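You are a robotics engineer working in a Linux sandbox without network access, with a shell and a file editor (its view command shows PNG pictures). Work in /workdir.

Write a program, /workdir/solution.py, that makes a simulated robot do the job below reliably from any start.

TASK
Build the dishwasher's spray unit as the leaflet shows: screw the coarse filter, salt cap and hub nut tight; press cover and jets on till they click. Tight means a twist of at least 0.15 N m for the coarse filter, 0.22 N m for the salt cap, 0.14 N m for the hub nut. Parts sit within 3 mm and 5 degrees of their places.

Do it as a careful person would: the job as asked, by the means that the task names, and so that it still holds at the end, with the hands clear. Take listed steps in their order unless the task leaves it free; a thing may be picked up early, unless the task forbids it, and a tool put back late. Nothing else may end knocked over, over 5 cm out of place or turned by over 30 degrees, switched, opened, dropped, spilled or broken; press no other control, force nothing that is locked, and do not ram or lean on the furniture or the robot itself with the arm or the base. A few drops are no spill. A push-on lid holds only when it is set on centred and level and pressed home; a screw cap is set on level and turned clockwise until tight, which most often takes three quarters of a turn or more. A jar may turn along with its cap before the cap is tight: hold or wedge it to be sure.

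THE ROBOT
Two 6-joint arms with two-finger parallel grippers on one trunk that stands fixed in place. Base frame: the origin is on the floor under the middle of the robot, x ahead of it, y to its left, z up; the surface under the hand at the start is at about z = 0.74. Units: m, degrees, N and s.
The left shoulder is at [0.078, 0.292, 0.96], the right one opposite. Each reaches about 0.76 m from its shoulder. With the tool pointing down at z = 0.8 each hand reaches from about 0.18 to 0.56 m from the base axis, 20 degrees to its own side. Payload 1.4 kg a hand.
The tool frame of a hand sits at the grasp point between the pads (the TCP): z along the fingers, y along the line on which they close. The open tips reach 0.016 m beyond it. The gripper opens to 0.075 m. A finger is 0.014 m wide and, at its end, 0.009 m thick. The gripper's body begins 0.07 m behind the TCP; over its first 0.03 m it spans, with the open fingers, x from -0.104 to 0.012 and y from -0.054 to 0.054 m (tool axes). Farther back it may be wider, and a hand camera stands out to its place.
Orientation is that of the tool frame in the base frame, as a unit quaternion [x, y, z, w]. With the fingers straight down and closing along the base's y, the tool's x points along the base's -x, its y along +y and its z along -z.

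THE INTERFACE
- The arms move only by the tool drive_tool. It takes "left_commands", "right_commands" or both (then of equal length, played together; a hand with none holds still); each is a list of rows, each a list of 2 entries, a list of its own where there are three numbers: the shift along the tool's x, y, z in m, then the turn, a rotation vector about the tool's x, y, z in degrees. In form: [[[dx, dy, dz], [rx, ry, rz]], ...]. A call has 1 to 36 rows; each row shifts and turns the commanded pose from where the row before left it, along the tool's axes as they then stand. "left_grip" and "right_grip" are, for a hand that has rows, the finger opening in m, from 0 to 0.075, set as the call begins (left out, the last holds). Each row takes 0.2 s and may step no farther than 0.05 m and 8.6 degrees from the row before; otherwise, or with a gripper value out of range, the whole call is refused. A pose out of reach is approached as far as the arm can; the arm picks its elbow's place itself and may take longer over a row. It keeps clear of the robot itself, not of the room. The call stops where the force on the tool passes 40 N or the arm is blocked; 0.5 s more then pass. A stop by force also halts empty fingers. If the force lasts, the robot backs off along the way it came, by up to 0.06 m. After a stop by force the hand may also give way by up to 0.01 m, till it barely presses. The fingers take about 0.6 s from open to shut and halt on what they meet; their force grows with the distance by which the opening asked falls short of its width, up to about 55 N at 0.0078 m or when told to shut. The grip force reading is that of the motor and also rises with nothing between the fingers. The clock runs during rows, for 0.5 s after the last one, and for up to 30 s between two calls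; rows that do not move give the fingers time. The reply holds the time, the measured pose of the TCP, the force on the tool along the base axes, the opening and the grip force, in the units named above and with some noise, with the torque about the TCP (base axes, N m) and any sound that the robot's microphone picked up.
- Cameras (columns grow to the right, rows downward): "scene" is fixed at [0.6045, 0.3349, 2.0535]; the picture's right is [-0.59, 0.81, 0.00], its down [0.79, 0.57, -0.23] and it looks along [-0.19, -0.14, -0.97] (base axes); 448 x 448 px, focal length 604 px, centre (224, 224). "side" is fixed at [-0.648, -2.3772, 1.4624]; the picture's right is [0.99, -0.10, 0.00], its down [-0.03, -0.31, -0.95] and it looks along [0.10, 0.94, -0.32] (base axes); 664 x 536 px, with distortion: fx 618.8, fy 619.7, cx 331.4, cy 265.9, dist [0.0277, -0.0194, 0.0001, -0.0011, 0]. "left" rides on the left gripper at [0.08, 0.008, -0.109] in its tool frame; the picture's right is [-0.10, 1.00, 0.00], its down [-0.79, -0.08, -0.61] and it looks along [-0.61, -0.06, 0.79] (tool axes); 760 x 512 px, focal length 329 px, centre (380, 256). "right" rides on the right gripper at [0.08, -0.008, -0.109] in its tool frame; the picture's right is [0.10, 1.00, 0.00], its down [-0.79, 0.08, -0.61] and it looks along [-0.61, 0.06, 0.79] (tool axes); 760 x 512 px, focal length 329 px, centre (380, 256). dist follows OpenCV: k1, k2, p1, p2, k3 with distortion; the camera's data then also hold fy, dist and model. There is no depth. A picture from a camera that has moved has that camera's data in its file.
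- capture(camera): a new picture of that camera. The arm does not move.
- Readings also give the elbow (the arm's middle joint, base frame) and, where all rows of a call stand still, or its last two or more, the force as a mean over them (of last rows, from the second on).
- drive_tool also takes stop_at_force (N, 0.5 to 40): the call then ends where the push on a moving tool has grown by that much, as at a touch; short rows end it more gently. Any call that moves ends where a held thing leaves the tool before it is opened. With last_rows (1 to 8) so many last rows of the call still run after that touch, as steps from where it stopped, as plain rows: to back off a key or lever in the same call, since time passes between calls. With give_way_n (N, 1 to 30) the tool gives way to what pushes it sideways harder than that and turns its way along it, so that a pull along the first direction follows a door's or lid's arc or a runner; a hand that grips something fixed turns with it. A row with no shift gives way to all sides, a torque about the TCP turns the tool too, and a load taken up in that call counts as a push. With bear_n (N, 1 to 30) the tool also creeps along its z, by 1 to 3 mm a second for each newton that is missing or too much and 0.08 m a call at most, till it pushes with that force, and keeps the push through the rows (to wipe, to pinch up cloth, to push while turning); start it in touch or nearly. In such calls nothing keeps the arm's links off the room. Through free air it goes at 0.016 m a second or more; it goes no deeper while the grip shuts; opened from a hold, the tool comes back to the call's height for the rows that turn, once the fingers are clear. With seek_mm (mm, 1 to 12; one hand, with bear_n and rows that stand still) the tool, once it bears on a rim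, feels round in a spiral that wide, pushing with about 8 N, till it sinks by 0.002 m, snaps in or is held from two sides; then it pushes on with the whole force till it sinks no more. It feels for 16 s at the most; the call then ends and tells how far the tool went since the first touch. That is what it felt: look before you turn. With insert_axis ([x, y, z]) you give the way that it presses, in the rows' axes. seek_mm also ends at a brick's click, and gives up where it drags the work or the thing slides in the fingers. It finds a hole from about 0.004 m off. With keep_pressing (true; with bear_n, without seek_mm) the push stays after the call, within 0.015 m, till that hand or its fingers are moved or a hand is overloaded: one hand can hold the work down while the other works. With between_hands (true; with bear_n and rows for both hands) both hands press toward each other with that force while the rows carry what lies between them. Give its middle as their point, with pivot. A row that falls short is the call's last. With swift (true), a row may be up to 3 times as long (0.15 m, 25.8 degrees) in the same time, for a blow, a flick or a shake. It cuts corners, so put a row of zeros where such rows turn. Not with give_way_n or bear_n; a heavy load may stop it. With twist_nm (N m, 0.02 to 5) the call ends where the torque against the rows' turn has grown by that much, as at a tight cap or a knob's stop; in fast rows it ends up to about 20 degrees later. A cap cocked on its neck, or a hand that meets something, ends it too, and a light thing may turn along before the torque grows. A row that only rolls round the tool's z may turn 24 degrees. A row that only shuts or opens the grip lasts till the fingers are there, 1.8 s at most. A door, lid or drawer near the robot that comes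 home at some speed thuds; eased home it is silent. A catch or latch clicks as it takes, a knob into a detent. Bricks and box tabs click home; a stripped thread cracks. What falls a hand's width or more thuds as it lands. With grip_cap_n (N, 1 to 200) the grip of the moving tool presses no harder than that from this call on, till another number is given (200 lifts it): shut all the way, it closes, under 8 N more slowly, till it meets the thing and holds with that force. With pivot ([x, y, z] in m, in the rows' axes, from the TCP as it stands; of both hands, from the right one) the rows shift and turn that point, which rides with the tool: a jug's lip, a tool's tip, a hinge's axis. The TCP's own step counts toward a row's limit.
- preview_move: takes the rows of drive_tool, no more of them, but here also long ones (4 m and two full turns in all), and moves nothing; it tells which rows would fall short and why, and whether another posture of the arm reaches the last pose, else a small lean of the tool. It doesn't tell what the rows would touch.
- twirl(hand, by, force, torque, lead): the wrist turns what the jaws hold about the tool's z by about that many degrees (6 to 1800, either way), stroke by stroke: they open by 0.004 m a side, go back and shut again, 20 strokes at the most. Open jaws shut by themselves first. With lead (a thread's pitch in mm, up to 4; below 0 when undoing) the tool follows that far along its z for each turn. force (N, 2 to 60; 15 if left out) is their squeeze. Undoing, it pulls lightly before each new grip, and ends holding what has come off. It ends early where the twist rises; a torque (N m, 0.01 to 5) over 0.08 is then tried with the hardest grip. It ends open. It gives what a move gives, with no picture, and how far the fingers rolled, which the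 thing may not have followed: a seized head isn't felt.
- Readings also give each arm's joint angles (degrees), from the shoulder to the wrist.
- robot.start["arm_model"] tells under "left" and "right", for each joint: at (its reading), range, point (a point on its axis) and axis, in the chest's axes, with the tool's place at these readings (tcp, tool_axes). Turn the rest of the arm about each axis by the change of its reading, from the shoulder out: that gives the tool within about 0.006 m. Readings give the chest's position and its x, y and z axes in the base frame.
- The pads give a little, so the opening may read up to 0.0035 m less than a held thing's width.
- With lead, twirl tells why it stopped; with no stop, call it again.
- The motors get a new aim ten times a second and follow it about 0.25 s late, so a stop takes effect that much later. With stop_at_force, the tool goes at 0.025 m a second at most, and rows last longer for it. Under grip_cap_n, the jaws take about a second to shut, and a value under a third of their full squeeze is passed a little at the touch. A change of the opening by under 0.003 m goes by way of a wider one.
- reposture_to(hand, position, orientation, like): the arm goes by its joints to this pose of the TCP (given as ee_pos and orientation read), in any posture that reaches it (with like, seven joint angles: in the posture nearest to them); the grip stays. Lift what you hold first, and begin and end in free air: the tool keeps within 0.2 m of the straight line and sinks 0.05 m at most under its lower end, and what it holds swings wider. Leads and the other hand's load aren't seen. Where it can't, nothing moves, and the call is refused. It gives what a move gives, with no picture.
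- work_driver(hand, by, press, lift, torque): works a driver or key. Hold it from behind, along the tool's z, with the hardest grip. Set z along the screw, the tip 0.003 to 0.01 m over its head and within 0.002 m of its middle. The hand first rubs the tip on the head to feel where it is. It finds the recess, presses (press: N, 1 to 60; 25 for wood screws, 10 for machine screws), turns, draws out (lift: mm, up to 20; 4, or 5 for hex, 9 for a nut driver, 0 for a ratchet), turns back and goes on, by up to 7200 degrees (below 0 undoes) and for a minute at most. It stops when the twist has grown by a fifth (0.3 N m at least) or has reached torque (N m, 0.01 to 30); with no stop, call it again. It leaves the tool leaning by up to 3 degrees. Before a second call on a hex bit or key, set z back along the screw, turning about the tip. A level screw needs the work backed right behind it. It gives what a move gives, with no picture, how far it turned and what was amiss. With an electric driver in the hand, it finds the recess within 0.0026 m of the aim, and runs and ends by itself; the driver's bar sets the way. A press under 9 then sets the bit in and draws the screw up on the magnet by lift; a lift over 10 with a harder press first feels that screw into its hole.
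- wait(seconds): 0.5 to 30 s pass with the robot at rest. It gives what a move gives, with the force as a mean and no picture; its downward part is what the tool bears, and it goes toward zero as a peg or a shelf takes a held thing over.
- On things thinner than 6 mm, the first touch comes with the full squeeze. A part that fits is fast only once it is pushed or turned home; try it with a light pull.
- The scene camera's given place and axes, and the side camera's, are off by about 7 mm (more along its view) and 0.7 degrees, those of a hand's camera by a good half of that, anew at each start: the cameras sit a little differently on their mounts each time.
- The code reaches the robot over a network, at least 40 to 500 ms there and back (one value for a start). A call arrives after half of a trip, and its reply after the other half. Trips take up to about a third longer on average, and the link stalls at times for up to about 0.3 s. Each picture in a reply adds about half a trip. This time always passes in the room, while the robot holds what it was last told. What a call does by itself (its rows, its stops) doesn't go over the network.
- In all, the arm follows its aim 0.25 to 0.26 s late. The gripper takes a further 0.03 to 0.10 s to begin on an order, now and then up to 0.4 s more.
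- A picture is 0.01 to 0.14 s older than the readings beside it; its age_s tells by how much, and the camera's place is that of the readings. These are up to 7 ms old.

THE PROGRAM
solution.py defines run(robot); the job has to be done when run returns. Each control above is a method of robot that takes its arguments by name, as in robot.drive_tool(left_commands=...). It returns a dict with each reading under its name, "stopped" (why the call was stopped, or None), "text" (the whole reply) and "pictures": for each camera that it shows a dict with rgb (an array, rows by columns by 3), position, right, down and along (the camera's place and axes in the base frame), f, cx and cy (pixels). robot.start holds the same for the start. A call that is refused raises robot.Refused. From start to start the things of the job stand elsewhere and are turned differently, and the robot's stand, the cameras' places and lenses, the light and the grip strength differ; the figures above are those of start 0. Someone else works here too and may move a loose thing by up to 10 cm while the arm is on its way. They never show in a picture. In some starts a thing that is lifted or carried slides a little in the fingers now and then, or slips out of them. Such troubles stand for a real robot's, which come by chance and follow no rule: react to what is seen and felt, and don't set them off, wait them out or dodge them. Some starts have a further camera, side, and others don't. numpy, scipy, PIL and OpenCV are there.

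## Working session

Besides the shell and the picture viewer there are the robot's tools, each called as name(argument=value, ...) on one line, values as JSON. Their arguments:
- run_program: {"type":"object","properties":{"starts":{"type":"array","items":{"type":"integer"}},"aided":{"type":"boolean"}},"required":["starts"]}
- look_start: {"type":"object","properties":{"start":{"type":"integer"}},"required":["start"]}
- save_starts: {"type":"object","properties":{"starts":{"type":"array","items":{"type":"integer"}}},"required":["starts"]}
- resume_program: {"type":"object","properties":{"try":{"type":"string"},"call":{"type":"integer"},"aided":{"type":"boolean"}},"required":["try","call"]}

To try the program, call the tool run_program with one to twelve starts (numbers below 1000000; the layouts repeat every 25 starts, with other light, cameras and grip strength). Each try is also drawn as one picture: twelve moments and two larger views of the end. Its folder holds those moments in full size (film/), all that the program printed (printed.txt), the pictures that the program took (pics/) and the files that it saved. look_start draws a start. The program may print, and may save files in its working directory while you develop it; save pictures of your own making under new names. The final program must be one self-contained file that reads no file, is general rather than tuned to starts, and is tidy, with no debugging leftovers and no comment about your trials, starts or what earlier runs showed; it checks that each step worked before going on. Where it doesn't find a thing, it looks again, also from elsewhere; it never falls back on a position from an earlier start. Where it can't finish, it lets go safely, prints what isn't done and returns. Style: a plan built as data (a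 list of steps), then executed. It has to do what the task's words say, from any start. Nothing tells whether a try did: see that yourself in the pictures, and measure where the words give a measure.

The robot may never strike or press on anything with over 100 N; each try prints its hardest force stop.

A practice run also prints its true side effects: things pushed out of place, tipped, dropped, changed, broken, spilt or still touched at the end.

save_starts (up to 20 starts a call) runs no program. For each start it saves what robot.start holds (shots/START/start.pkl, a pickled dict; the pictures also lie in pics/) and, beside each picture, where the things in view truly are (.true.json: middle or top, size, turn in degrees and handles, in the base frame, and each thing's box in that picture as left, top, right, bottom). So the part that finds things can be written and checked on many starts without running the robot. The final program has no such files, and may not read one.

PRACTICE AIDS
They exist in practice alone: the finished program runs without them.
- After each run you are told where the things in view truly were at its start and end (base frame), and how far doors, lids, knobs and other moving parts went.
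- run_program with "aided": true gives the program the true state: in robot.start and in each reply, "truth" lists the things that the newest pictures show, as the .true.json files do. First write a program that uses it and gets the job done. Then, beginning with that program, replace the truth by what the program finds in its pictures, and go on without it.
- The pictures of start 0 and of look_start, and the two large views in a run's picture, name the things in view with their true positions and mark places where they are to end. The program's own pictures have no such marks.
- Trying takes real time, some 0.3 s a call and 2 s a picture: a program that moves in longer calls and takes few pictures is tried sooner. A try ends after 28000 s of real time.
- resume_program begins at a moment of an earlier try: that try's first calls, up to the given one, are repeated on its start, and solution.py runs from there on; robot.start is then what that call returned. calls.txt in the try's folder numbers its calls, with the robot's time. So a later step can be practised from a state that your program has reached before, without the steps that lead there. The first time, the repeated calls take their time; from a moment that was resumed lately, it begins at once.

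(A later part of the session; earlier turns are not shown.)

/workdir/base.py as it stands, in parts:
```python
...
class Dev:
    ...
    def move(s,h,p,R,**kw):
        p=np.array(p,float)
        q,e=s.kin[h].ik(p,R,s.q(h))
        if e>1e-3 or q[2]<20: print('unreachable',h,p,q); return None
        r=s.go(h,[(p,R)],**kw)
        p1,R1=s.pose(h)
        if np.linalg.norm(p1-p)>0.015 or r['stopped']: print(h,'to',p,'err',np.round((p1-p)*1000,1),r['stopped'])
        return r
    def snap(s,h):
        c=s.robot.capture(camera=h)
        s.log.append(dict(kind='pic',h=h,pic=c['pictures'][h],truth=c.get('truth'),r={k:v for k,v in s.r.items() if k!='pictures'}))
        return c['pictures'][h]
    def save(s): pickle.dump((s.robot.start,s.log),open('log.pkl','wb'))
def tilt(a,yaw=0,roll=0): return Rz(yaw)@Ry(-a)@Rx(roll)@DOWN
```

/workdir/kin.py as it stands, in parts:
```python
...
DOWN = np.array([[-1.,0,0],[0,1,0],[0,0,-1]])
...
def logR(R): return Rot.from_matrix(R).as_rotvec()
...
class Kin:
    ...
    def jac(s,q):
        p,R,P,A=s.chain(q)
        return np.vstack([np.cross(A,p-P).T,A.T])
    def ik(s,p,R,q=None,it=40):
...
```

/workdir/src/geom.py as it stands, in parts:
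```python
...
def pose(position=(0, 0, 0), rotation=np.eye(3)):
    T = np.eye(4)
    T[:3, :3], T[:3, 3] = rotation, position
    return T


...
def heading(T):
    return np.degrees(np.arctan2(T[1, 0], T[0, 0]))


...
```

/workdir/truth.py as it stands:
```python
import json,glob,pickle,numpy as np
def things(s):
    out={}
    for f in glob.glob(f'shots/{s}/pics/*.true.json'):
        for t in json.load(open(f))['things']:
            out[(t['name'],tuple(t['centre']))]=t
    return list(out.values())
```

View /workdir/tmp/a.png

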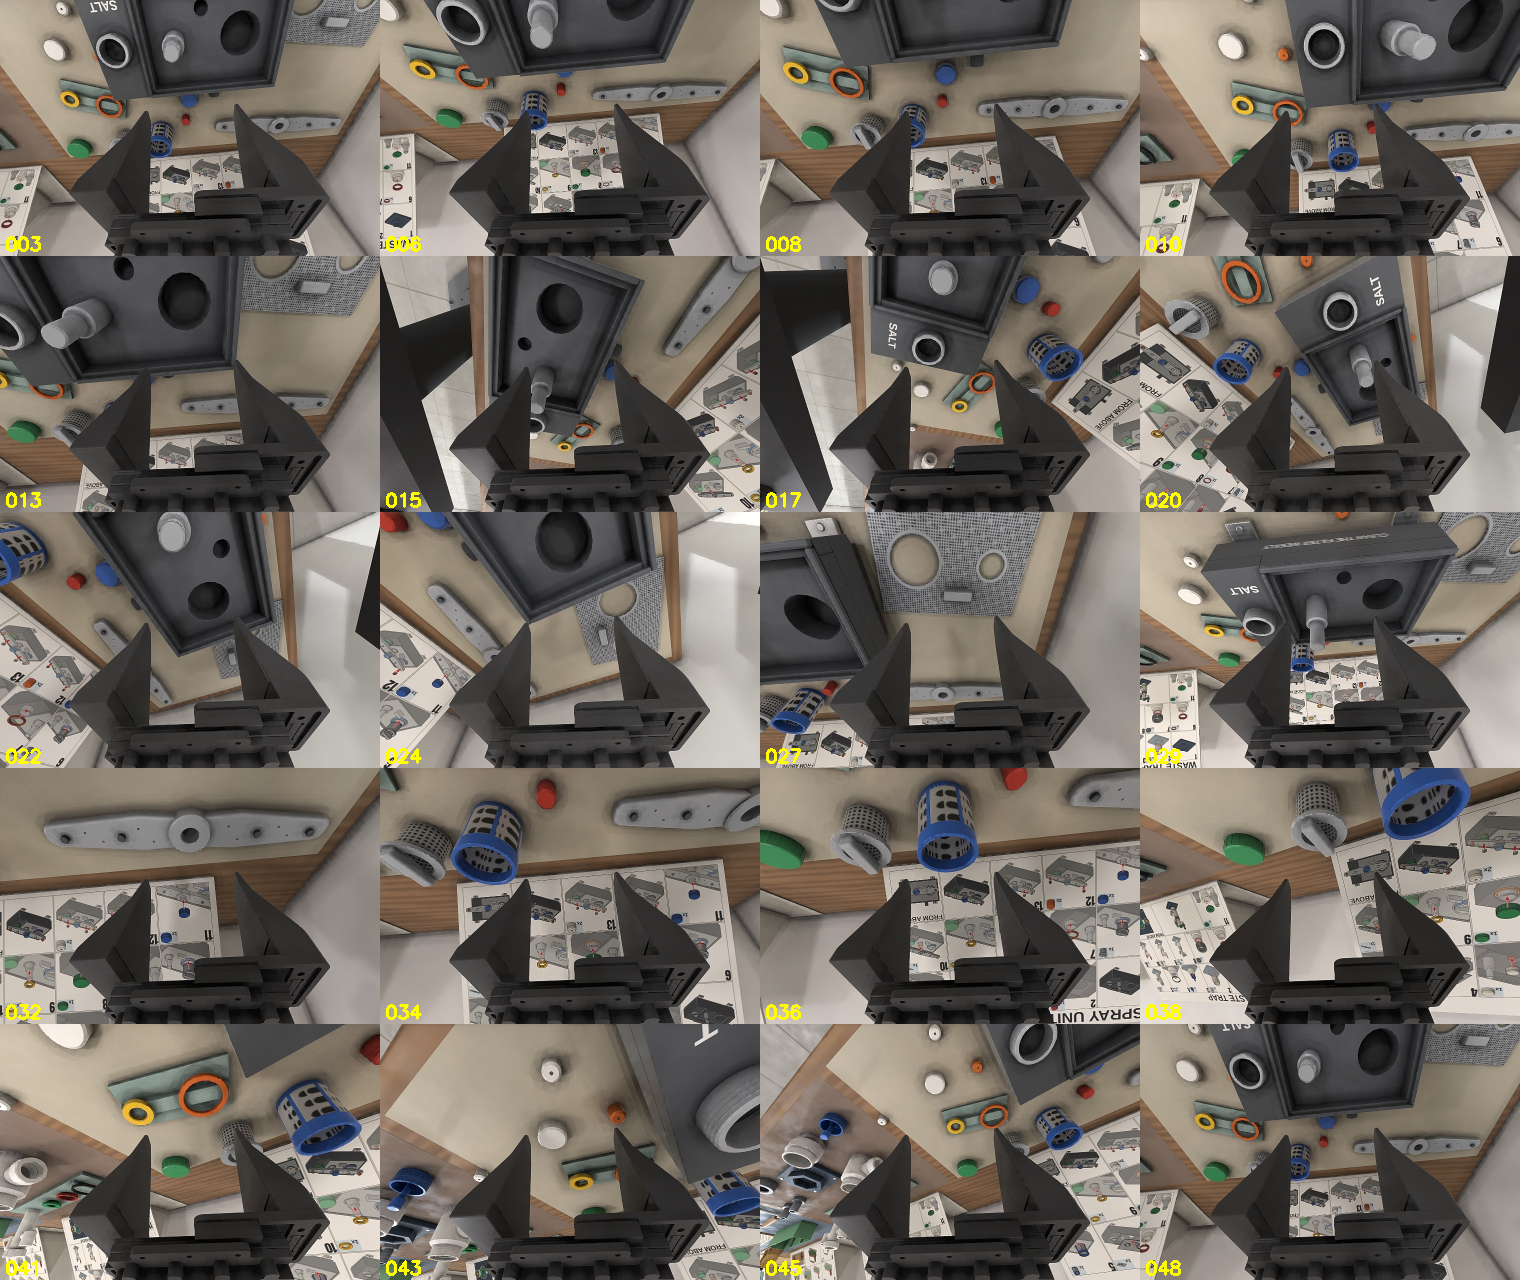

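```bash
cd /workdir && cat > stiff0.py <<'E'
from dev import *
from kin import Kin,J
rows=[]
for run in('006','007'):
    st,log=pickle.load(open(f'runs/{run}_start0/log.pkl','rb'))
    for l in log:
        if l['kind']!='move': continue
        h=l['h']; k=Kin(st,h); r=l['r']
        q0=np.array(r[h+'_joint angles'])[J]
        T=pose(r[h+'_ee_pos'],Rotation.from_quat(r[h+'_orientation']).as_matrix())
        q=k.ik(T[:3,3],T[:3,:3],q0)[0]; c=k.ik(*l['cmd'],q0)[0]
        tau=k.jac(q0).T@np.r_[r[h+'_wrist_force'],r[h+'_moment']]
        print(run,h[0],q0,'q-q0',q-q0,'c-q',c-q0,'tau',tau)
        rows.append(np.r_[c-q0,tau])
rows=np.array(rows)
for j in range(6):
    A=np.c_[np.radians(rows[:,j]),np.ones(len(rows))]; x=np.linalg.lstsq(A,rows[:,6+j],rcond=None)[0]; print(j,x,np.std(A@x-rows[:,6+j]),np.std(rows[:,6+j]))
print(r['text'])
E
python3 stiff0.py
```

```text
006 r [ 11.3  -1.7 101.6  80.3  90.   11.3] q-q0 [ 0.1   0.08  0.   -0.03  0.06 -0.02] c-q [-0.14 -1.05  1.16 -0.31 -0.01 -0.14] tau [ 0.   -0.16 -0.8  -0.49 -0.08  0.06]
006 l [14.7 27.1 77.2 75.7 89.8 14.8] q-q0 [ 0.02  0.06 -0.1   0.09 -0.05  0.04] c-q [-0.12  1.09 -1.06 -0.03  0.2  -0.21] tau [-0.12  0.22  1.25  1.11  0.07 -0.01]
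006 l [ 17.   11.  103.5  46.9  95.6  16.1] q-q0 [ 0.01  0.04  0.05 -0.04 -0.04  0.01] c-q [ 0.11 -0.57  0.92 -0.93  0.18  0.04] tau [-0.15 -0.57 -0.74 -0.24  0.04 -0.03]
006 l [12.7 42.7 59.6 77.2 90.1 12.6] q-q0 [ 0.01  0.21 -0.32  0.27 -0.02 -0.  ] c-q [-0.02  1.25 -2.09  1.34 -0.1   0.08] tau [ 0.22  0.61  1.33  1.06 -0.06 -0.01]
006 l [26.9 38.4 71.6 70.5 90.  27. ] q-q0 [ 0.05  0.09 -0.11  0.08  0.1  -0.05] c-q [ 0.6  -0.45  0.58 -0.63  0.    0.5 ] tau [-0.18 -0.26 -0.45 -0.26  0.06  0.02]
006 l [ 3.1 28.6 91.8 60.2 90.2  3.1] q-q0 [-0.06 -0.07  0.1  -0.15  0.01 -0.06] c-q [-0.13 -0.76  1.   -0.85 -0.2  -0.13] tau [-0.03 -0.28 -0.59 -0.35  0.01  0.03]
006 l [ 15.1  19.5 100.7  60.1  90.  -54.2] q-q0 [-0.04  0.13 -0.08  0.02  0.01 -0.05] c-q [ 0.15 -0.72  0.34  0.08  0.   -0.55] tau [-0.19  0.1   0.3   0.19  0.12 -0.01]
006 l [ 33.3  29.8  82.9  67.   89.8 -36.8] q-q0 [ 0.04  0.03 -0.07  0.11  0.08  0.09] c-q [ 0.14  0.28 -0.49  0.51  0.2   0.25] tau [-0.02  0.34  1.32  1.05 -0.05  0.11]
006 l [22.6 20.8 91.7 67.6 90.1 92.3] q-q0 [ 0.03 -0.07  0.13 -0.06 -0.04 -0.03] c-q [-0.14 -0.15 -0.19  0.23 -0.1   0.16] tau [-0.18 -0.33 -0.99 -0.71 -0.01  0.12]
006 l [  1.9  15.8 105.8  58.7  90.2  72. ] q-q0 [-0.03  0.05 -0.04 -0.01  0.01 -0.07] c-q [-0.44  0.46 -1.41  0.65 -0.2  -0.54] tau [-0.09 -0.55 -1.35 -0.76 -0.06  0.18]
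006 l [-11.9  18.8 105.9  55.3  90.3  58.2] q-q0 [ 0.01  0.06 -0.06 -0.02 -0.04 -0.04] c-q [-0.14  0.38 -0.62  0.23 -0.3  -0.23] tau [ 0.04 -0.08  0.17  0.21 -0.03 -0.03]
006 l [-21.9  27.3 100.9  51.9  90.  -21.9] q-q0 [ 0.06  0.02  0.02 -0.04  0.05  0.07] c-q [-0.24  0.17 -0.25 -0.02  0.   -0.24] tau [ 0.17 -0.22 -0.21 -0.02 -0.07  0.04]
006 l [ 24.1  -7.6 130.5  39.   98.   22.9] q-q0 [-0.01  0.03 -0.08  0.05 -0.09 -0.07] c-q [-0.12 -0.4  -0.25  0.35 -0.01 -0.21] tau [-0.18 -0.09 -0.78 -0.56  0.14 -0.05]
006 l [-12.   52.4  63.   44.5  86.1 -11.3] q-q0 [ 0.04  0.1  -0.22  0.19 -0.01  0.04] c-q [ 0.56  0.98 -1.99  1.47  0.01  0.54] tau [0.07 0.98 1.86 1.46 0.01 0.08]
006 l [11.4 49.3 65.5 44.7 93.8 10.7] q-q0 [ 0.02  0.15 -0.21  0.16  0.    0.04] c-q [ 0.25  0.77 -0.72  0.83  0.16  0.27] tau [-0.18 -0.11 -0.42 -0.39  0.01 -0.01]
006 l [ 21.4  46.2  72.5  33.6 100.3  18.5] q-q0 [ 0.03  0.05 -0.11  0.02 -0.04  0.04] c-q [ 0.17 -0.19 -0.47  0.13  0.3   0.4 ] tau [ 0.18  0.6   1.09  0.79 -0.08 -0.06]
006 l [28.2 47.3 71.2 26.1 95.2  7.2] q-q0 [ 0.04  0.02 -0.06  0.09  0.02  0.02] c-q [ 0.14  1.37 -1.86  1.17 -0.43 -0.35] tau [ 0.42 -0.42 -0.91 -0.64 -0.12  0.08]
006 l [35.7 46.1 75.5 38.3 92.3  5.8] q-q0 [-0.05  0.02 -0.05  0.02 -0.08  0.03] c-q [ 0.42  0.39 -1.89  1.71 -0.21 -0.04] tau [-0.11  0.92  1.61  1.1  -0.03 -0.02]
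006 l [45.3 41.3 90.5 38.9 92.5 15. ] q-q0 [-0.06 -0.   -0.02  0.01 -0.02 -0.1 ] c-q [ 0.13 -0.08 -1.01  0.75  0.15  0.21] tau [-0.54  0.09 -0.33 -0.31  0.22 -0.07]
006 l [45.3 33.9 72.3 64.6 92.4 15. ] q-q0 [-0.01 -0.02  0.05 -0.04  0.03 -0.04] c-q [ 0.13 -0.16 -1.08  0.8   0.25  0.21] tau [ 0.11  0.07 -0.34 -0.43 -0.09  0.07]
006 l [14.4 27.3 77.4 74.8 90.3 14.3] q-q0 [ 0.02  0.04 -0.03 -0.01  0.07 -0.1 ] c-q [ 0.18  0.89 -1.26  0.87 -0.3   0.29] tau [-0.12  0.67  1.65  1.1   0.14 -0.08]
006 l [14.3 28.3 82.4 69.  90.4 14. ] q-q0 [-0.03  0.14 -0.16  0.07  0.02  0.04] c-q [ 0.28  0.37 -0.15  0.08 -0.4   0.59] tau [ 0.2  -0.19 -0.53 -0.35 -0.07  0.08]
006 l [14.3 28.4 82.4 69.1 90.4 14.4] q-q0 [ 0.04  0.06 -0.05 -0.05 -0.01 -0.06] c-q [ 0.38  0.37 -0.05  0.18 -0.2   0.39] tau [ 0.12 -0.03  0.09  0.1  -0.04 -0.04]
006 l [14.5 28.5 82.7 69.1 90.4 14.6] q-q0 [ 0.03  0.02 -0.06  0.08 -0.01 -0.07] c-q [ 0.28  0.37 -0.25  0.38  0.    0.39] tau [-0.13 -0.15  0.04  0.15  0.07 -0.06]
006 l [14.6 28.6 82.8 69.3 90.5 14.7] q-q0 [-0.01  0.06 -0.03  0.    0.02  0.01] c-q [ 0.28  0.37 -0.25  0.38  0.1   0.49] tau [ 0.37  0.09 -0.02 -0.08 -0.18  0.05]
006 l [14.7 28.7 82.8 69.5 90.5 15.3] q-q0 [-0.    0.03  0.13 -0.07  0.04 -0.02] c-q [ 0.28  0.37 -0.15  0.38  0.3   0.09] tau [-0.14 -0.1  -0.05  0.    0.05 -0.05]
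006 l [14.9 28.7 83.4 69.6 90.8 15.5] q-q0 [ 0.   -0.    0.07 -0.14 -0.05 -0.01] c-q [ 0.18  0.47 -0.64  0.47  0.2   0.09] tau [-0.39  0.16  1.23  1.06  0.19 -0.15]
006 l [15.  28.7 83.6 69.6 90.9 15.6] q-q0 [-0.03  0.03 -0.02 -0.    0.01 -0.04] c-q [ 0.18  0.57 -0.75  0.68  0.3   0.19] tau [-0.37  0.41  0.63  0.3   0.17 -0.08]
006 l [15.2 29.  83.6 70.  91.3 15.9] q-q0 [-0.   -0.04  0.03 -0.12 -0.08 -0.1 ] c-q [ 0.08  0.37 -0.64  0.47  0.1   0.09] tau [-0.03  0.22  0.8   0.65  0.03 -0.06]
006 l [15.1 29.  84.  70.1 91.2 15.8] q-q0 [-0.05  0.08  0.    0.02  0.06  0.1 ] c-q [ 0.28  0.47 -0.95  0.58  0.4   0.39] tau [ 0.09  0.18  0.94  0.73 -0.05 -0.02]
006 l [15.  29.1 83.5 70.2 91.2 15.9] q-q0 [ 0.01  0.07 -0.08  0.05  0.04 -0.06] c-q [ 0.28  0.27 -0.54  0.27  0.2   0.09] tau [-0.11  0.01 -0.34 -0.33  0.06  0.02]
006 l [15.  29.1 83.4 70.2 91.2 15.8] q-q0 [0.04 0.06 0.02 0.06 0.04 0.07] c-q [ 0.18  0.17 -0.55  0.08  0.   -0.01] tau [-0.02  0.54  0.94  0.49  0.04 -0.01]
006 l [15.1 29.1 83.3 69.8 91.1 15.7] q-q0 [ 0.02  0.1  -0.17  0.09  0.07  0.02] c-q [-0.02  0.07 -0.54  0.27 -0.1  -0.11] tau [-0.13 -0.46 -0.78 -0.4   0.08 -0.  ]
006 l [15.  29.1 83.1 69.9 90.9 15.7] q-q0 [ 0.01  0.14 -0.14  0.07  0.05  0.02] c-q [-0.02 -0.03 -0.45 -0.02 -0.1  -0.31] tau [ 0.1   0.07  0.48  0.41 -0.06  0.03]
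006 l [14.9 29.1 83.1 69.6 90.6 15.1] q-q0 [-0.04  0.07 -0.05 -0.   -0.02  0.  ] c-q [-0.02 -0.13 -0.55  0.08  0.    0.09] tau [-0.32 -0.03 -0.1  -0.06  0.17 -0.05]
006 l [14.8 28.9 83.  69.  90.5 15.1] q-q0 [ 0.02  0.11 -0.08  0.05  0.07  0.07] c-q [-0.02 -0.03 -0.55  0.48 -0.1  -0.11] tau [-0.14 -0.45 -1.41 -1.04  0.07  0.08]
006 l [14.9 29.  82.8 69.1 90.6 15.2] q-q0 [-0.05  0.07 -0.01  0.02 -0.03  0.  ] c-q [-0.22 -0.23 -0.45  0.18 -0.4  -0.41] tau [-0.08  0.23  0.27  0.1   0.09 -0.03]
006 l [14.8 29.  82.6 69.  90.3 15. ] q-q0 [-0.05 -0.04  0.06 -0.06  0.03  0.1 ] c-q [-0.22 -0.33 -0.35  0.08 -0.3  -0.41] tau [-0.12  0.22 -0.2  -0.35  0.07  0.01]
006 l [14.7 29.  82.6 68.9 90.  14.4] q-q0 [-0.07 -0.01 -0.02 -0.   -0.    0.01] c-q [-0.22 -0.43 -0.45 -0.02 -0.2  -0.01] tau [-0.05  0.15  0.04 -0.07  0.02 -0.  ]
006 l [14.7 28.8 82.6 68.7 90.  14.5] q-q0 [-0.03  0.13 -0.1   0.01  0.08 -0.06] c-q [-0.32 -0.33 -0.55 -0.02 -0.4  -0.31] tau [-0.03  0.51  0.47  0.07  0.05  0.01]
006 l [14.4 28.7 82.4 68.2 89.5 14.2] q-q0 [-0.01 -0.05  0.06 -0.01  0.09 -0.03] c-q [-0.12 -0.33 -0.45  0.28 -0.1  -0.21] tau [ 0.25 -0.37 -1.17 -0.87 -0.13  0.09]
006 l [14.4 28.5 82.3 67.9 89.6 14.2] q-q0 [-0.    0.06 -0.11  0.07  0.02 -0.03] c-q [-0.22 -0.23 -0.45  0.38 -0.4  -0.41] tau [-0.2  -0.06 -0.53 -0.47  0.05  0.02]
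006 l [14.3 28.3 82.3 67.9 89.1 13.6] q-q0 [-0.09  0.1  -0.07  0.06 -0.05 -0.06] c-q [-0.22 -0.13 -0.55  0.18 -0.1  -0.01] tau [ 0.16 -0.09 -0.37 -0.31 -0.07  0.03]
006 l [14.3 28.3 82.1 67.7 89.2 13.6] q-q0 [ 0.    0.07 -0.05  0.05  0.08  0.03] c-q [-0.32 -0.23 -0.45  0.18 -0.4  -0.21] tau [ 0.09 -0.3  -0.39 -0.16 -0.05  0.03]
006 l [14.2 28.3 82.2 67.8 89.3 14.1] q-q0 [-0.01  0.09 -0.08  0.08 -0.07 -0.01] c-q [ 0.08  0.07 -0.25  0.68  0.1  -0.11] tau [ 0.07 -0.23 -1.1  -0.91 -0.07  0.07]
006 l [14.5 28.4 82.5 68.5 89.7 14.5] q-q0 [ 0.02  0.03 -0.09 -0.01  0.    0.03] c-q [ 0.08  0.27 -0.25  0.58  0.3   0.09] tau [-0.24 -0.22 -0.12  0.05  0.1  -0.04]
006 l [14.8 28.7 82.7 69.  90.3 15.3] q-q0 [-0.04  0.13 -0.08  0.11  0.03 -0.08] c-q [ 0.08  0.27 -0.15  0.68  0.3  -0.11] tau [-0.07 -0.19 -0.75 -0.56 -0.01  0.  ]
006 l [15.1 29.2 82.8 69.9 90.8 15.6] q-q0 [-0.04  0.04 -0.04  0.09 -0.03 -0.06] c-q [0.08 0.07 0.05 0.38 0.4  0.19] tau [-0.22 -0.3  -0.54 -0.34  0.1  -0.04]
006 l [14.9 29.2 82.6 69.9 90.6 15.4] q-q0 [-0.07  0.04  0.02 -0.06  0.01  0.01] c-q [-0.02 -0.23 -0.05 -0.22  0.   -0.21] tau [ 0.09  0.37  0.67  0.38 -0.01  0.01]
006 l [14.7 29.2 82.6 69.1 90.4 14.8] q-q0 [-0.   -0.04  0.03 -0.08 -0.02  0.02] c-q [-0.12 -0.53 -0.35 -0.02 -0.4  -0.21] tau [ 0.03  0.07  0.21  0.16 -0.04  0.04]
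007 r [ 11.4  -1.7 101.7  80.3  90.   11.3] q-q0 [-0.01  0.02  0.02 -0.1   0.06  0.08] c-q [-0.24 -1.05  1.06 -0.31 -0.01 -0.14] tau [ 0.04 -0.17 -0.77 -0.43 -0.09  0.05]
007 r [  6.3 -19.4 153.3  -8.2  37.  -29.4] q-q0 [ 0.08  0.05 -0.09 -0.02 -0.08 -0.02] c-q [-0.31  0.41  0.13 -0.97 -0.67 -0.26] tau [ 0.55 -0.02  0.52  0.3  -0.29  0.15]
007 l [29.2 30.  77.  72.9 89.7 29.2] q-q0 [ 0.02  0.04  0.01 -0.01 -0.05  0.02] c-q [ 0.25  0.75 -0.19 -0.46  0.3   0.25] tau [ 0.16  0.82  1.34  0.79  0.01 -0.08]
007 l [29.2 30.  77.  72.9 89.7 29.2] q-q0 [ 0.01  0.    0.01  0.01 -0.05  0.01] c-q [ 0.25  0.75 -0.19 -0.46  0.3   0.25] tau [-0.2   0.28  0.75  0.56  0.15 -0.05]
007 l [ 34.2  32.1  75.1  73.1  89.9 -15.2] q-q0 [-0.03  0.04 -0.12 -0.01 -0.05  0.09] c-q [ 0.43 -0.23 -0.02 -0.05  0.1  -0.17] tau [-0.01 -0.21 -0.91 -0.76  0.02  0.01]
007 l [ 34.3  32.1  75.1  73.1  89.9 -15.1] q-q0 [-0.04 -0.02  0.03 -0.1  -0.05 -0.07] c-q [ 0.33 -0.23 -0.02 -0.05  0.1  -0.27] tau [ 0.17 -0.02 -0.35 -0.33 -0.08  0.  ]
007 l [ 38.   28.6  80.5  71.4  89.9 -51.6] q-q0 [-0.05  0.07 -0.1  -0.    0.04  0.04] c-q [ 0.2  -0.74  0.68 -0.44  0.1  -0.2 ] tau [-0.12 -0.13 -1.28 -1.14  0.14 -0.17]
007 l [ 38.   28.5  80.7  71.4  89.9 -51.8] q-q0 [-0.   -0.03 -0.01 -0.11  0.16  0.13] c-q [ 0.2  -0.64  0.48 -0.44  0.1   0.  ] tau [-0.1   0.06 -0.2  -0.25 -0.    0.01]
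007 l [ 39.5  22.4  89.4  68.4  89.9 -85.3] q-q0 [-0.09  0.02 -0.   -0.02 -0.06 -0.  ] c-q [ 0.15 -0.15 -0.1   0.05  0.1  -0.05] tau [-0.05 -0.34 -1.47 -1.18  0.17 -0.22]
007 l [ 39.4  22.4  89.5  68.4  90.  -85.3] q-q0 [ 0.04 -0.04  0.08 -0.09 -0.01  0.02] c-q [ 0.25 -0.15 -0.21  0.05  0.   -0.05] tau [ 0.23  0.02 -0.45 -0.41 -0.05 -0.08]
007 l [26.3 24.3 86.8 69.2 90.  76. ] q-q0 [-0.04  0.01  0.05 -0.04 -0.03 -0.04] c-q [-0.15 -0.46  0.25 -0.09  0.    0.16] tau [ 0.03 -0.29 -1.4  -1.12 -0.08  0.16]
007 l [26.3 24.3 86.9 69.2 90.  76. ] q-q0 [-0.05  0.03  0.03 -0.05  0.04 -0.05] c-q [-0.15 -0.46  0.15 -0.09  0.    0.16] tau [-0.02 -0.13 -0.8  -0.66 -0.08  0.16]
007 l [ 26.2  20.4  92.1  67.9  90.  100.8] q-q0 [-0.08  0.05  0.04 -0.07 -0.05 -0.04] c-q [-0.12 -0.78  0.82 -0.44  0.    0.29] tau [ 0.11 -0.29 -0.97 -0.7  -0.12  0.09]
007 l [ 26.1  20.5  92.1  67.9  90.  100.8] q-q0 [ 0.05  0.02 -0.06  0.05  0.   -0.01] c-q [-0.02 -0.88  0.82 -0.44  0.    0.29] tau [ 0.03 -0.08 -0.36 -0.29 -0.05  0.01]
007 l [31.4 32.  74.6 73.1 90.1 11.7] q-q0 [-0.    0.01 -0.   -0.14  0.07  0.  ] c-q [ 0.05  0.06  0.18  0.06 -0.1  -0.24] tau [-0.47 -0.5  -1.31 -0.98  0.15  0.07]
007 l [31.3 32.1 74.6 73.  90.1 11.7] q-q0 [ 0.04 -0.07  0.1  -0.09 -0.08 -0.06] c-q [ 0.15 -0.04  0.18  0.16 -0.1  -0.24] tau [-0.17 -0.05 -0.3  -0.26  0.08  0.01]
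007 l [31.4 32.  74.7 73.  90.1 11.6] q-q0 [-0.1  -0.01  0.11 -0.16 -0.08 -0.1 ] c-q [ 0.05  0.06  0.08  0.16 -0.1  -0.14] tau [-0.08 -0.21 -0.18 -0.03  0.04  0.02]
007 l [31.4 32.  74.7 73.  90.1 11.6] q-q0 [-0.09 -0.03  0.14 -0.17 -0.08 -0.1 ] c-q [ 0.05  0.06  0.08  0.16 -0.1  -0.14] tau [ 0.01 -0.3  -0.39 -0.2  -0.02  0.02]
007 l [31.4 32.  74.8 73.  90.1 11.5] q-q0 [-0.08  0.02  0.08 -0.11 -0.01 -0.1 ] c-q [ 0.05  0.06 -0.02  0.16 -0.1  -0.04] tau [-0.03 -0.35 -0.48 -0.24 -0.02 -0.  ]
007 l [31.4 32.  74.8 73.  90.1 11.5] q-q0 [-0.07 -0.    0.11 -0.12 -0.01 -0.09] c-q [ 0.05  0.06 -0.02  0.16 -0.1  -0.04] tau [-0.45 -0.18 -0.44 -0.35  0.2  -0.04]
007 l [31.4 32.  74.8 73.  90.1 11.5] q-q0 [-0.05  0.09 -0.02  0.02 -0.06 -0.07] c-q [ 0.05  0.06 -0.02  0.16 -0.1  -0.04] tau [ 0.08  0.01 -0.14 -0.13 -0.05 -0.01]
007 l [31.4 32.  74.8 73.  90.1 11.5] q-q0 [-0.05  0.09 -0.02  0.02 -0.06 -0.07] c-q [ 0.05  0.06 -0.02  0.16 -0.1  -0.04] tau [-0.26 -0.35 -0.34 -0.08  0.15 -0.04]
007 l [31.4 32.  74.8 73.  90.1 11.5] q-q0 [ 0.    0.12 -0.04  0.05  0.05  0.09] c-q [ 0.05  0.06 -0.02  0.16 -0.1  -0.04] tau [ 0.44 -0.02  0.3   0.31 -0.21 -0.01]
007 l [31.4 32.1 74.8 73.  90.1 11.5] q-q0 [ 0.    0.02 -0.06  0.08  0.05  0.09] c-q [ 0.05 -0.04 -0.02  0.16 -0.1  -0.04] tau [ 0.21 -0.09  0.19  0.28 -0.12 -0.01]
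0 [-4.85 -0.02] 0.20101333677613212 0.201799145935088
1 [13.06 -0.02] 0.3127689726224834 0.33314229641857057
2 [-33.36  -0.27] 0.7066781246825731 0.8020978045525183
3 [18.85 -0.14] 0.5732190831207726 0.5953955979905782
4 [7.02 0.01] 0.0974196322788554 0.10102294513617094
5 [-1.72  0.01] 0.07023438613003834 0.07064942763586837
time_s: 42.3
left_ee_pos: [0.3708, 0.1003, 0.9297]
left_orientation: [0.172, 0.985, 0.001, 0.001]
left_wrist_force: [-1.1, 0.1, 0.4]
left_mean force: [-0.56, 0.53, -0.31]
left_moment: [-0.02, 0.04, -0.02]
left_width: 0.0748
left_gripper_force: 0.0
left_joint angles: [31.4, 32.1, 0.0, 74.8, 73.0, 90.1, 11.5]
left_elbow: [0.1964, 0.216, 1.1848]
right_ee_pos: [0.3285, -0.1502, 0.9394]
right_orientation: [-0.438, 0.695, 0.308, 0.48]
right_wrist_force: [-0.1, -0.8, 0.4]
right_mean force: [-0.59, 0.12, 0.43]
right_moment: [-0.02, 0.02, 0.0]
right_width: 0.0752
right_gripper_force: 0.2
right_joint angles: [6.2, -19.4, 0.0, 153.4, -8.3, 36.9, -29.5]
right_elbow: [-0.0064, -0.3083, 1.2075]
left joints allow a turn about the tool's z of: [130.0, -110.0]
chest position: [-0.0001, -0.0001, 0.9601]
chest axes: [[1.0, 0.0, 0.0], [0.0, 1.0, 0.0], [0.0, 0.0, 1.0]]
```

```bash
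cd /workdir && cat > exp3.py <<'E'
def run(robot):
    d=Dev(robot); h='left'
    def show(tag,r=None):
        r=r or d.r; d.r=r
        R=Rot.from_quat(r['left_orientation']).as_matrix()
        print(tag,r['time_s'],np.round(np.array(r['left_ee_pos'])*1000,1),'rot',np.round(np.degrees(logR(R@R0.T)),2),'F',r['left_wrist_force'],r.get('left_mean force'),'M',r['left_moment'],r['left_joint angles'],r['stopped'])
        extra=[l for l in r['text'].split('\n') if not l.startswith(('left_','right_','chest','time','left joints'))]
        if extra: print('    ',extra)
    def dz(mm,n=1,still=0,**kw):
        return robot.drive_tool(left_commands=[[[0,0,mm/1000/n],[0,0,0]]]*n+[[[0,0,0],[0,0,0]]]*still,**kw)
    R0=tilt(0,-90)
    d.move('right',[0.27,-0.25,1.0],DOWN)
    d.move(h,[0.32,0.105,0.95],R0,left_grip=0.0); 
    d.move(h,[0.32,0.105,0.86],R0); show('above',dz(0,1,3)); d.snap(h)
    show('touch5',dz(60,12,stop_at_force=5)); show('still',dz(0,1,3)); d.snap(h)
    for i in range(6):
        show('push5',dz(5,1,3))
        if i%2: d.snap(h)
    show('up',dz(-60,4,3))
    show('touch12',dz(70,14,stop_at_force=12)); show('still',dz(0,1,3))
    show('up20',dz(-20,2,3))
    show('bear10',dz(0,15,bear_n=10)); show('still',dz(0,1,3)); d.snap(h)
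    show('bear25',dz(0,15,bear_n=25)); show('still',dz(0,1,3)); d.snap(h)
    show('up20',dz(-20,2,3)); show('up20',dz(-20,2,3))
    show('bear3',dz(0,25,bear_n=3)); show('still',dz(0,1,3))
    show('seek',dz(0,3,bear_n=10,seek_mm=4)); show('still',dz(0,1,3))
    show('up20',dz(-20,2,3)); show('up60',dz(-60,2,3))
    show('repo',robot.reposture_to(hand='left',position=[0.32,0.105,0.93],orientation=Rot.from_matrix(R0).as_quat().tolist())); show('still',dz(0,1,3))
    show('twirl',robot.twirl(hand='left',by=200,force=15,lead=3,torque=.2)); show('still',dz(0,1,3))
    d.save()
E
cat kin.py base.py exp3.py > solution.py
```

```text
(no output)
```

run_program(starts=[0])

```text
start 0: the program ran to its end; ended at 77 s after 39 calls; force stops 0; side effects: none; picture: runs/008_start0/film.png
truly, at the start (base frame, m): drain valve middle [0.528, 0.185, 0.751], turned -108.0 degrees; mesh plate middle [0.327, 0.44, 0.749], turned 82.0 degrees; fine filter middle [0.561, 0.122, 0.773], turned -91.0 degrees; salt seal middle [0.475, 0.031, 0.756], turned -110.0 degrees; bearing washer middle [0.45, -0.039, 0.757], turned -110.0 degrees; spray arm middle [0.567, 0.403, 0.749], turned -94.0 degrees; pump cover middle [0.362, -0.021, 0.748], turned 89.0 degrees; coarse filter middle [0.568, 0.035, 0.768], turned -178.0 degrees; salt cap middle [0.589, -0.092, 0.75], turned -110.0 degrees; hub nut middle [0.478, 0.197, 0.749], turned 10.0 degrees; orange jet middle [0.267, 0.227, 0.748], turned 7.0 degrees; orange jet middle [0.379, 0.048, 0.748], turned 151.0 degrees; white jet middle [0.361, -0.149, 0.746], turned -124.0 degrees; white jet middle [0.309, 0.021, 0.746], turned -19.0 degrees; crumb catcher middle [0.31, -0.225, 0.765], turned -90.0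 degrees; washer rest middle [0.464, 0.001, 0.747], turned -110.0 degrees
truly, at the end (base frame, m): drain valve middle [0.528, 0.185, 0.751], turned -108.0 degrees; mesh plate middle [0.327, 0.44, 0.749], turned 82.0 degrees; fine filter middle [0.561, 0.122, 0.773], turned -91.0 degrees; salt seal middle [0.475, 0.031, 0.756], turned -110.0 degrees; bearing washer middle [0.45, -0.039, 0.757], turned -110.0 degrees; spray arm middle [0.567, 0.403, 0.749], turned -94.0 degrees; pump cover middle [0.362, -0.021, 0.748], turned 89.0 degrees; coarse filter middle [0.568, 0.035, 0.768], turned -178.0 degrees; salt cap middle [0.589, -0.092, 0.75], turned -110.0 degrees; hub nut middle [0.478, 0.197, 0.749], turned 10.0 degrees; orange jet middle [0.379, 0.048, 0.748], turned 151.0 degrees; white jet middle [0.361, -0.149, 0.746], turned -124.0 degrees; white jet middle [0.309, 0.021, 0.746], turned -19.0 degrees; crumb catcher middle [0.31, -0.225, 0.765], turned -90.0 degrees; trap bottom middle [0.31, -0.315, 0.768], turned -78.0 degrees; washer rest middle [0.464, 0.001, 0.747], turned -110.0 degrees
37.4 [321.2 105.1 826.9] rot [ 0.73 -1.22  0.16] F [-2.2, -2.2, 23.9] [-1.82, -1.54, 22.56] M [-0.1, 0.19, -0.03] [43.1, 26.2, 0.0, 108.7, 44.8, 91.4, -46.8] None
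still 38.8 [321.1 105.1 826.9] rot [ 0.73 -1.22  0.16] F [-2.4, -1.4, 25.3] [-2.18, -1.69, 24.55] M [-0.04, 0.23, -0.01] [43.1, 26.2, 0.0, 108.7, 44.8, 91.4, -46.8] None
up20 40.6 [321.4 105.2 828.6] rot [ 0.73 -1.22  0.16] F [-0.6, -3.4, 13.5] [-0.52, -2.56, 12.8] M [0.03, 0.11, 0.0] [43.1, 26.0, 0.0, 108.6, 45.0, 91.4, -46.9] None
up20 42.3 [321.3 105.5 829.8] rot [ 0.65 -1.13  0.16] F [0.5, -0.1, 0.8] [-0.54, -0.62, 1.81] M [0.0, -0.03, 0.04] [43.0, 25.8, 0.0, 108.5, 45.3, 91.2, -47.0] None
bear3 47.9 [321.7 105.4 829.3] rot [ 0.32 -0.97 -0.  ] F [-0.9, -0.4, 3.7] [-0.56, -0.77, 4.69] M [0.01, 0.05, -0.03] [42.7, 25.8, 0.0, 108.5, 45.2, 90.8, -47.2] None
still 49.4 [321.7 105.4 829.3] rot [ 0.32 -0.81 -0.  ] F [0.3, -0.4, 5.3] [-0.55, -1.01, 4.93] M [0.02, 0.01, 0.01] [42.7, 25.8, 0.0, 108.5, 45.2, 90.8, -47.2] None
seek 66.4 [321.1 104.7 828.4] rot [ 0.81 -0.97 -0.65] F [-0.3, -1.0, 10.2] [-1.13, -0.33, 9.41] M [-0.01, 0.04, 0.01] [43.2, 26.1, 0.0, 108.3, 45.3, 91.2, -47.5] None
     ['the left tool went since the first touch: [0.0001, -0.0004, 0.0]']
still 67.8 [321.1 104.7 828.3] rot [ 0.81 -0.97 -0.65] F [-0.9, -0.9, 10.1] [-0.35, -0.77, 9.82] M [0.0, 0.07, 0.03] [43.2, 26.1, 0.0, 108.3, 45.3, 91.2, -47.5] None
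up20 69.4 [318.3 106.2 830. ] rot [ 0.81  0.   -0.32] F [-0.9, 0.2, -0.3] [-0.35, 0.45, -0.94] M [0.01, -0.04, 0.03] [42.9, 26.0, 0.0, 108.1, 46.4, 90.6, -47.3] None
up60 71.0 [318.4 105.4 887.3] rot [ 0.73 -0.08 -0.08] F [0.0, 0.1, -0.7] [-0.37, 0.23, -1.08] M [0.01, -0.06, -0.03] [43.0, 20.9, 0.0, 101.3, 58.3, 90.6, -47.1] None
repo 71.8 [319.6 106.4 927.5] rot [ 0.73 -0.08 -0.  ] F [-1.3, -0.2, -0.6] None M [0.0, -0.06, 0.03] [42.7, 18.8, 0.0, 94.8, 66.8, 90.6, -47.3] None
still 73.2 [319.7 106.2 927.3] rot [ 0.57 -0.24 -0.  ] F [0.1, -0.3, 0.0] [-0.2, 0.06, -0.77] M [0.01, -0.04, 0.01] [42.7, 18.8, 0.0, 94.8, 66.8, 90.6, -47.3] None
twirl 75.3 [319.8 106.2 927.4] rot [ 0.57 -0.24 -0.  ] F [0.2, 0.0, -0.1] [-0.28, 0.14, -0.56] M [0.0, -0.04, 0.0] [42.7, 18.8, 0.0, 94.7, 66.8, 90.6, -47.3] the jaws are shut, and hold nothing
     ['fingers rolled: 0.0', 'strokes: 0', 'stopped: the jaws are shut, and hold nothing']
still 76.7 [319.8 106.2 927.5] rot [ 0.57 -0.24 -0.  ] F [-0.4, -0.4, -0.2] [-0.39, -0.23, -0.63] M [0.02, -0.07, -0.04] [42.7, 18.8, 0.0, 94.7, 66.8, 90.6, -47.3] None
```

```bash
cd /workdir && cat runs/008_start0/printed.txt; cat runs/008_start0/calls.txt | cut -c1-200 | head -20
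```

```text
above 7.7 [321.2 104.  864.8] rot [-0.16 -0.    0.32] F [0.5, 0.1, 0.3] [0.32, -0.08, 0.61] M [0.01, 0.03, 0.04] [42.5, 22.7, 0.0, 104.0, 53.1, 89.8, -47.2] None
touch5 10.2 [321.4 104.9 829.9] rot [-0.24  0.08  0.32] F [1.9, -2.0, 0.4] None M [0.01, 0.01, 0.02] [42.4, 26.1, 0.0, 107.9, 46.0, 89.8, -47.4] stopped in row 9 (left hand): the force on the tool changed by as much as was asked; the commanded pose now lies on the row's line, as far along as the tool got
     ["stopped in row 9 (left hand): the force on the tool changed by as much as was asked; the commanded pose now lies on the row's line, as far along as the tool got"]
still 11.7 [320.9 104.6 829.7] rot [-0.24  0.08  0.16] F [0.2, -0.5, 0.3] [0.28, -0.37, 0.17] M [0.01, 0.03, -0.01] [42.5, 26.1, 0.0, 107.9, 46.0, 89.8, -47.4] None
push5 13.2 [321.2 104.6 829.4] rot [-0.16 -0.    0.16] F [0.3, -0.8, 3.6] [-0.23, -0.24, 3.61] M [0.01, 0.01, 0.01] [42.4, 26.1, 0.0, 107.9, 45.9, 89.8, -47.4] None
push5 14.6 [321.1 104.5 829.1] rot [-0.16 -0.    0.16] F [1.2, -0.8, 5.2] [0.14, -0.98, 6.68] M [-0.05, 0.09, -0.01] [42.5, 26.1, 0.0, 108.1, 45.7, 89.8, -47.4] None
push5 16.2 [321.3 104.7 828.8] rot [-0.24 -0.08  0.16] F [0.1, -2.7, 11.1] [0.35, -1.26, 10.97] M [-0.03, 0.1, 0.0] [42.4, 26.1, 0.0, 108.1, 45.6, 89.9, -47.4] None
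push5 17.6 [321.4 104.7 828.5] rot [-0.24 -0.08  0.16] F [-1.4, 0.0, 12.4] [-0.73, -0.7, 12.67] M [-0.06, 0.12, 0.01] [42.4, 26.2, 0.0, 108.1, 45.5, 90.0, -47.3] None
push5 19.3 [321.5 104.8 828. ] rot [ 0.   -0.32  0.32] F [-1.4, -1.2, 14.6] [-1.2, -0.56, 15.26] M [0.0, 0.18, 0.0] [42.5, 26.2, 0.0, 108.2, 45.4, 90.2, -47.2] None
push5 20.7 [321.3 104.6 827.7] rot [ 0.16 -0.49  0.32] F [-1.6, -0.7, 17.4] [-1.57, -0.63, 17.72] M [-0.04, 0.15, 0.0] [42.7, 26.3, 0.0, 108.2, 45.3, 90.5, -47.0] None
up 22.8 [322.  104.5 855.2] rot [ 0.41 -0.24  0.16] F [-0.3, -0.4, -0.8] [-0.16, -0.07, -0.72] M [0.0, -0.04, 0.01] [42.6, 23.9, 0.0, 104.8, 51.5, 90.4, -47.2] None
touch12 25.6 [320.  106.4 829.7] rot [ 0.41 -0.41  0.16] F [-0.1, -1.3, 2.0] None M [0.03, 0.06, -0.02] [42.7, 25.8, 0.0, 108.5, 45.7, 90.5, -47.2] stopped in row 11 (left hand): the force on the tool changed by as much as was asked; the commanded pose now lies on the row's line, as far along as the tool got
     ["stopped in row 11 (left hand): the force on the tool changed by as much as was asked; the commanded pose now lies on the row's line, as far along as the tool got"]
still 27.1 [320.  106.7 829.7] rot [ 0.41 -0.24  0.16] F [-0.4, -0.2, 0.7] [0.22, -0.43, 1.26] M [0.04, -0.05, 0.0] [42.6, 25.8, 0.0, 108.5, 45.8, 90.5, -47.3] None
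up20 28.7 [319.2 107.1 846.2] rot [0.65 0.   0.16] F [0.3, 0.4, -0.5] [0.35, -0.8, -0.7] M [0.01, -0.04, -0.01] [42.6, 24.2, 0.0, 106.6, 49.6, 90.5, -47.3] None
bear10 32.3 [321.1 105.  828.6] rot [ 0.16 -0.65  0.16] F [-0.1, -1.1, 9.6] [0.2, -0.35, 6.5] M [-0.07, 0.12, -0.01] [42.7, 26.0, 0.0, 108.4, 45.3, 90.5, -47.2] None
still 33.7 [321.1 105.1 828.6] rot [ 0.16 -0.65  0.16] F [0.7, -0.6, 9.7] [0.13, -1.53, 10.12] M [-0.04, 0.14, 0.0] [42.7, 26.0, 0.0, 108.4, 45.3, 90.5, -47.2] None
bear25 37.4 [321.2 105.1 826.9] rot [ 0.73 -1.22  0.16] F [-2.2, -2.2, 23.9] [-1.82, -1.54, 22.56] M [-0.1, 0.19, -0.03] [43.1, 26.2, 0.0, 108.7, 44.8, 91.4, -46.8] None
still 38.8 [321.1 105.1 826.9] rot [ 0.73 -1.22  0.16] F [-2.4, -1.4, 25.3] [-2.18, -1.69, 24.55] M [-0.04, 0.23, -0.01] [43.1, 26.2, 0.0, 108.7, 44.8, 91.4, -46.8] None
up20 40.6 [321.4 105.2 828.6] rot [ 0.73 -1.22  0.16] F [-0.6, -3.4, 13.5] [-0.52, -2.56, 12.8] M [0.03, 0.11, 0.0] [43.1, 26.0, 0.0, 108.6, 45.0, 91.4, -46.9] None
up20 42.3 [321.3 105.5 829.8] rot [ 0.65 -1.13  0.16] F [0.5, -0.1, 0.8] [-0.54, -0.62, 1.81] M [0.0, -0.03, 0.04] [43.0, 25.8, 0.0, 108.5, 45.3, 91.2, -47.0] None
bear3 47.9 [321.7 105.4 829.3] rot [ 0.32 -0.97 -0.  ] F [-0.9, -0.4, 3.7] [-0.56, -0.77, 4.69] M [0.01, 0.05, -0.03] [42.7, 25.8, 0.0, 108.5, 45.2, 90.8, -47.2] None
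still 49.4 [321.7 105.4 829.3] rot [ 0.32 -0.81 -0.  ] F [0.3, -0.4, 5.3] [-0.55, -1.01, 4.93] M [0.02, 0.01, 0.01] [42.7, 25.8, 0.0, 108.5, 45.2, 90.8, -47.2] None
seek 66.4 [321.1 104.7 828.4] rot [ 0.81 -0.97 -0.65] F [-0.3, -1.0, 10.2] [-1.13, -0.33, 9.41] M [-0.01, 0.04, 0.01] [43.2, 26.1, 0.0, 108.3, 45.3, 91.2, -47.5] None
     ['the left tool went since the first touch: [0.0001, -0.0004, 0.0]']
still 67.8 [321.1 104.7 828.3] rot [ 0.81 -0.97 -0.65] F [-0.9, -0.9, 10.1] [-0.35, -0.77, 9.82] M [0.0, 0.07, 0.03] [43.2, 26.1, 0.0, 108.3, 45.3, 91.2, -47.5] None
up20 69.4 [318.3 106.2 830. ] rot [ 0.81  0.   -0.32] F [-0.9, 0.2, -0.3] [-0.35, 0.45, -0.94] M [0.01, -0.04, 0.03] [42.9, 26.0, 0.0, 108.1, 46.4, 90.6, -47.3] None
up60 71.0 [318.4 105.4 887.3] rot [ 0.73 -0.08 -0.08] F [0.0, 0.1, -0.7] [-0.37, 0.23, -1.08] M [0.01, -0.06, -0.03] [43.0, 20.9, 0.0, 101.3, 58.3, 90.6, -47.1] None
repo 71.8 [319.6 106.4 927.5] rot [ 0.73 -0.08 -0.  ] F [-1.3, -0.2, -0.6] None M [0.0, -0.06, 0.03] [42.7, 18.8, 0.0, 94.8, 66.8, 90.6, -47.3] None
still 73.2 [319.7 106.2 927.3] rot [ 0.57 -0.24 -0.  ] F [0.1, -0.3, 0.0] [-0.2, 0.06, -0.77] M [0.01, -0.04, 0.01] [42.7, 18.8, 0.0, 94.8, 66.8, 90.6, -47.3] None
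twirl 75.3 [319.8 106.2 927.4] rot [ 0.57 -0.24 -0.  ] F [0.2, 0.0, -0.1] [-0.28, 0.14, -0.56] M [0.0, -0.04, 0.0] [42.7, 18.8, 0.0, 94.7, 66.8, 90.6, -47.3] the jaws are shut, and hold nothing
     ['fingers rolled: 0.0', 'strokes: 0', 'stopped: the jaws are shut, and hold nothing']
still 76.7 [319.8 106.2 927.5] rot [ 0.57 -0.24 -0.  ] F [-0.4, -0.4, -0.2] [-0.39, -0.23, -0.63] M [0.02, -0.07, -0.04] [42.7, 18.8, 0.0, 94.7, 66.8, 90.6, -47.3] None
1 2.1 s drive_tool
2 5.1 s drive_tool
3 6.3 s drive_tool
4 7.7 s drive_tool
5 7.7 s capture
6 10.2 s drive_tool
7 11.7 s drive_tool
8 11.8 s capture
9 13.2 s drive_tool
10 14.6 s drive_tool
11 14.7 s capture
12 16.2 s drive_tool
13 17.6 s drive_tool
14 17.9 s capture
15 19.3 s drive_tool
16 20.7 s drive_tool
17 20.8 s capture
18 22.8 s drive_tool
19 25.6 s drive_tool
20 27.1 s drive_tool
```

```bash
cd /workdir && cat > stat1.py <<'E'
from dev import *
from truth import things
OURS={'drain valve','mesh plate','fine filter','salt seal','bearing washer','spray arm','pump cover','coarse filter','salt cap','hub nut','orange jet','white jet'}
tubs=pickle.load(open('tmp/tubs.pkl','rb'))
names={}
for s in range(25):
    T=things(s); ours=[t for t in T if t['name'] in OURS]; oth=[t for t in T if t['name'] not in OURS]
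    g=max((tubs[s,h] for h in('left','right')),key=lambda v:v[3]*v[4])
    line=[]
    for o in oth:
        names.setdefault(o['name'],[]).append((s,*o['centre'],*o['size']))
        if o['name']=='washer rest': continue
        for t in ours:
            d=np.hypot(*(np.array(o['centre'][:2])-t['centre'][:2]))
            gap=d-max(o['size'][:2])/2-t['size'][1]/2
            if gap<.07: line.append(f"{t['name']}~{o['name']} {gap*1000:.0f}")
    print(s,len(ours),np.round(g[2][:2,3],3),round(heading(g[2])),line)
for k,v in names.items():
    v=np.array(v); print(k,len(v),v[:,1:4].min(0),v[:,1:4].max(0),v[0,4:]*1000)
E
python3 stat1.py
```

```text
0 14 [0.36 0.17] -1 ['white jet~crumb catcher 64']
1 14 [0.34 0.18] 2 []
2 13 [0.31 0.17] 1 ['hub nut~crumb catcher 48', 'white jet~crumb catcher 49', 'hub nut~trap body 65', 'white jet~trap body 53']
3 13 [0.48 0.09] 1 ['pump cover~crumb catcher 53', 'orange jet~trap body 45']
4 14 [0.32 0.03] -3 ['bearing washer~crumb catcher 52']
5 14 [0.34 0.17] 0 ['hub nut~crumb catcher 61']
6 14 [0.29 0.09] 2 ['white jet~crumb catcher 59', 'white jet~crumb catcher 61']
7 14 [0.42 0.05] 4 []
8 14 [0.38 0.17] -3 ['white jet~crumb catcher 25']
9 14 [0.39 0.15] 3 []
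10 14 [0.34 0.08] -4 ['drain valve~crumb catcher 61', 'hub nut~trap body 42']
11 14 [0.41 0.07] -1 ['white jet~crumb catcher 23']
12 14 [0.4  0.09] -3 ['hub nut~crumb catcher 47', 'white jet~crumb catcher 61']
13 13 [0.31 0.18] 5 ['pump cover~crumb catcher 49', 'white jet~crumb catcher 44', 'pump cover~trap body 69']
14 14 [0.42 0.12] 1 []
15 14 [0.4  0.07] 4 ['hub nut~crumb catcher 65', 'white jet~crumb catcher 18']
16 14 [0.44 0.14] 3 ['hub nut~crumb catcher 68', 'white jet~crumb catcher 57']
17 14 [0.42 0.18] 2 ['hub nut~crumb catcher 55']
18 14 [0.31 0.07] -3 ['hub nut~crumb catcher 56']
19 14 [0.42 0.16] -5 []
20 14 [0.41 0.08] -2 ['hub nut~crumb catcher 33']
21 14 [0.35 0.13] 2 ['drain valve~crumb catcher 66']
22 13 [ 0.3  -0.19] 73 ['fine filter~leaflet -21', 'spray arm~leaflet 59', 'orange jet~leaflet -14', 'pump cover~crumb catcher 64']
23 14 [0.43 0.04] 3 ['pump cover~crumb catcher 37']
24 13 [0.35 0.14] 0 []
crumb catcher 23 [ 0.1  -0.41  0.77] [ 0.41 -0.23  0.77] [40. 40. 50.]
washer rest 14 [ 0.28 -0.4   0.75] [0.48 0.   0.75] [124.  64.  14.]
trap bottom 10 [ 0.31 -0.41  0.77] [ 0.41 -0.32  0.77] [56. 56. 56.]
trap body 7 [ 0.37 -0.42  0.78] [ 0.52 -0.28  0.78] [89. 58. 78.]
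leaflet 1 [ 0.7  -0.41  0.87] [ 0.7  -0.41  0.87] [420. 193. 265.]
```

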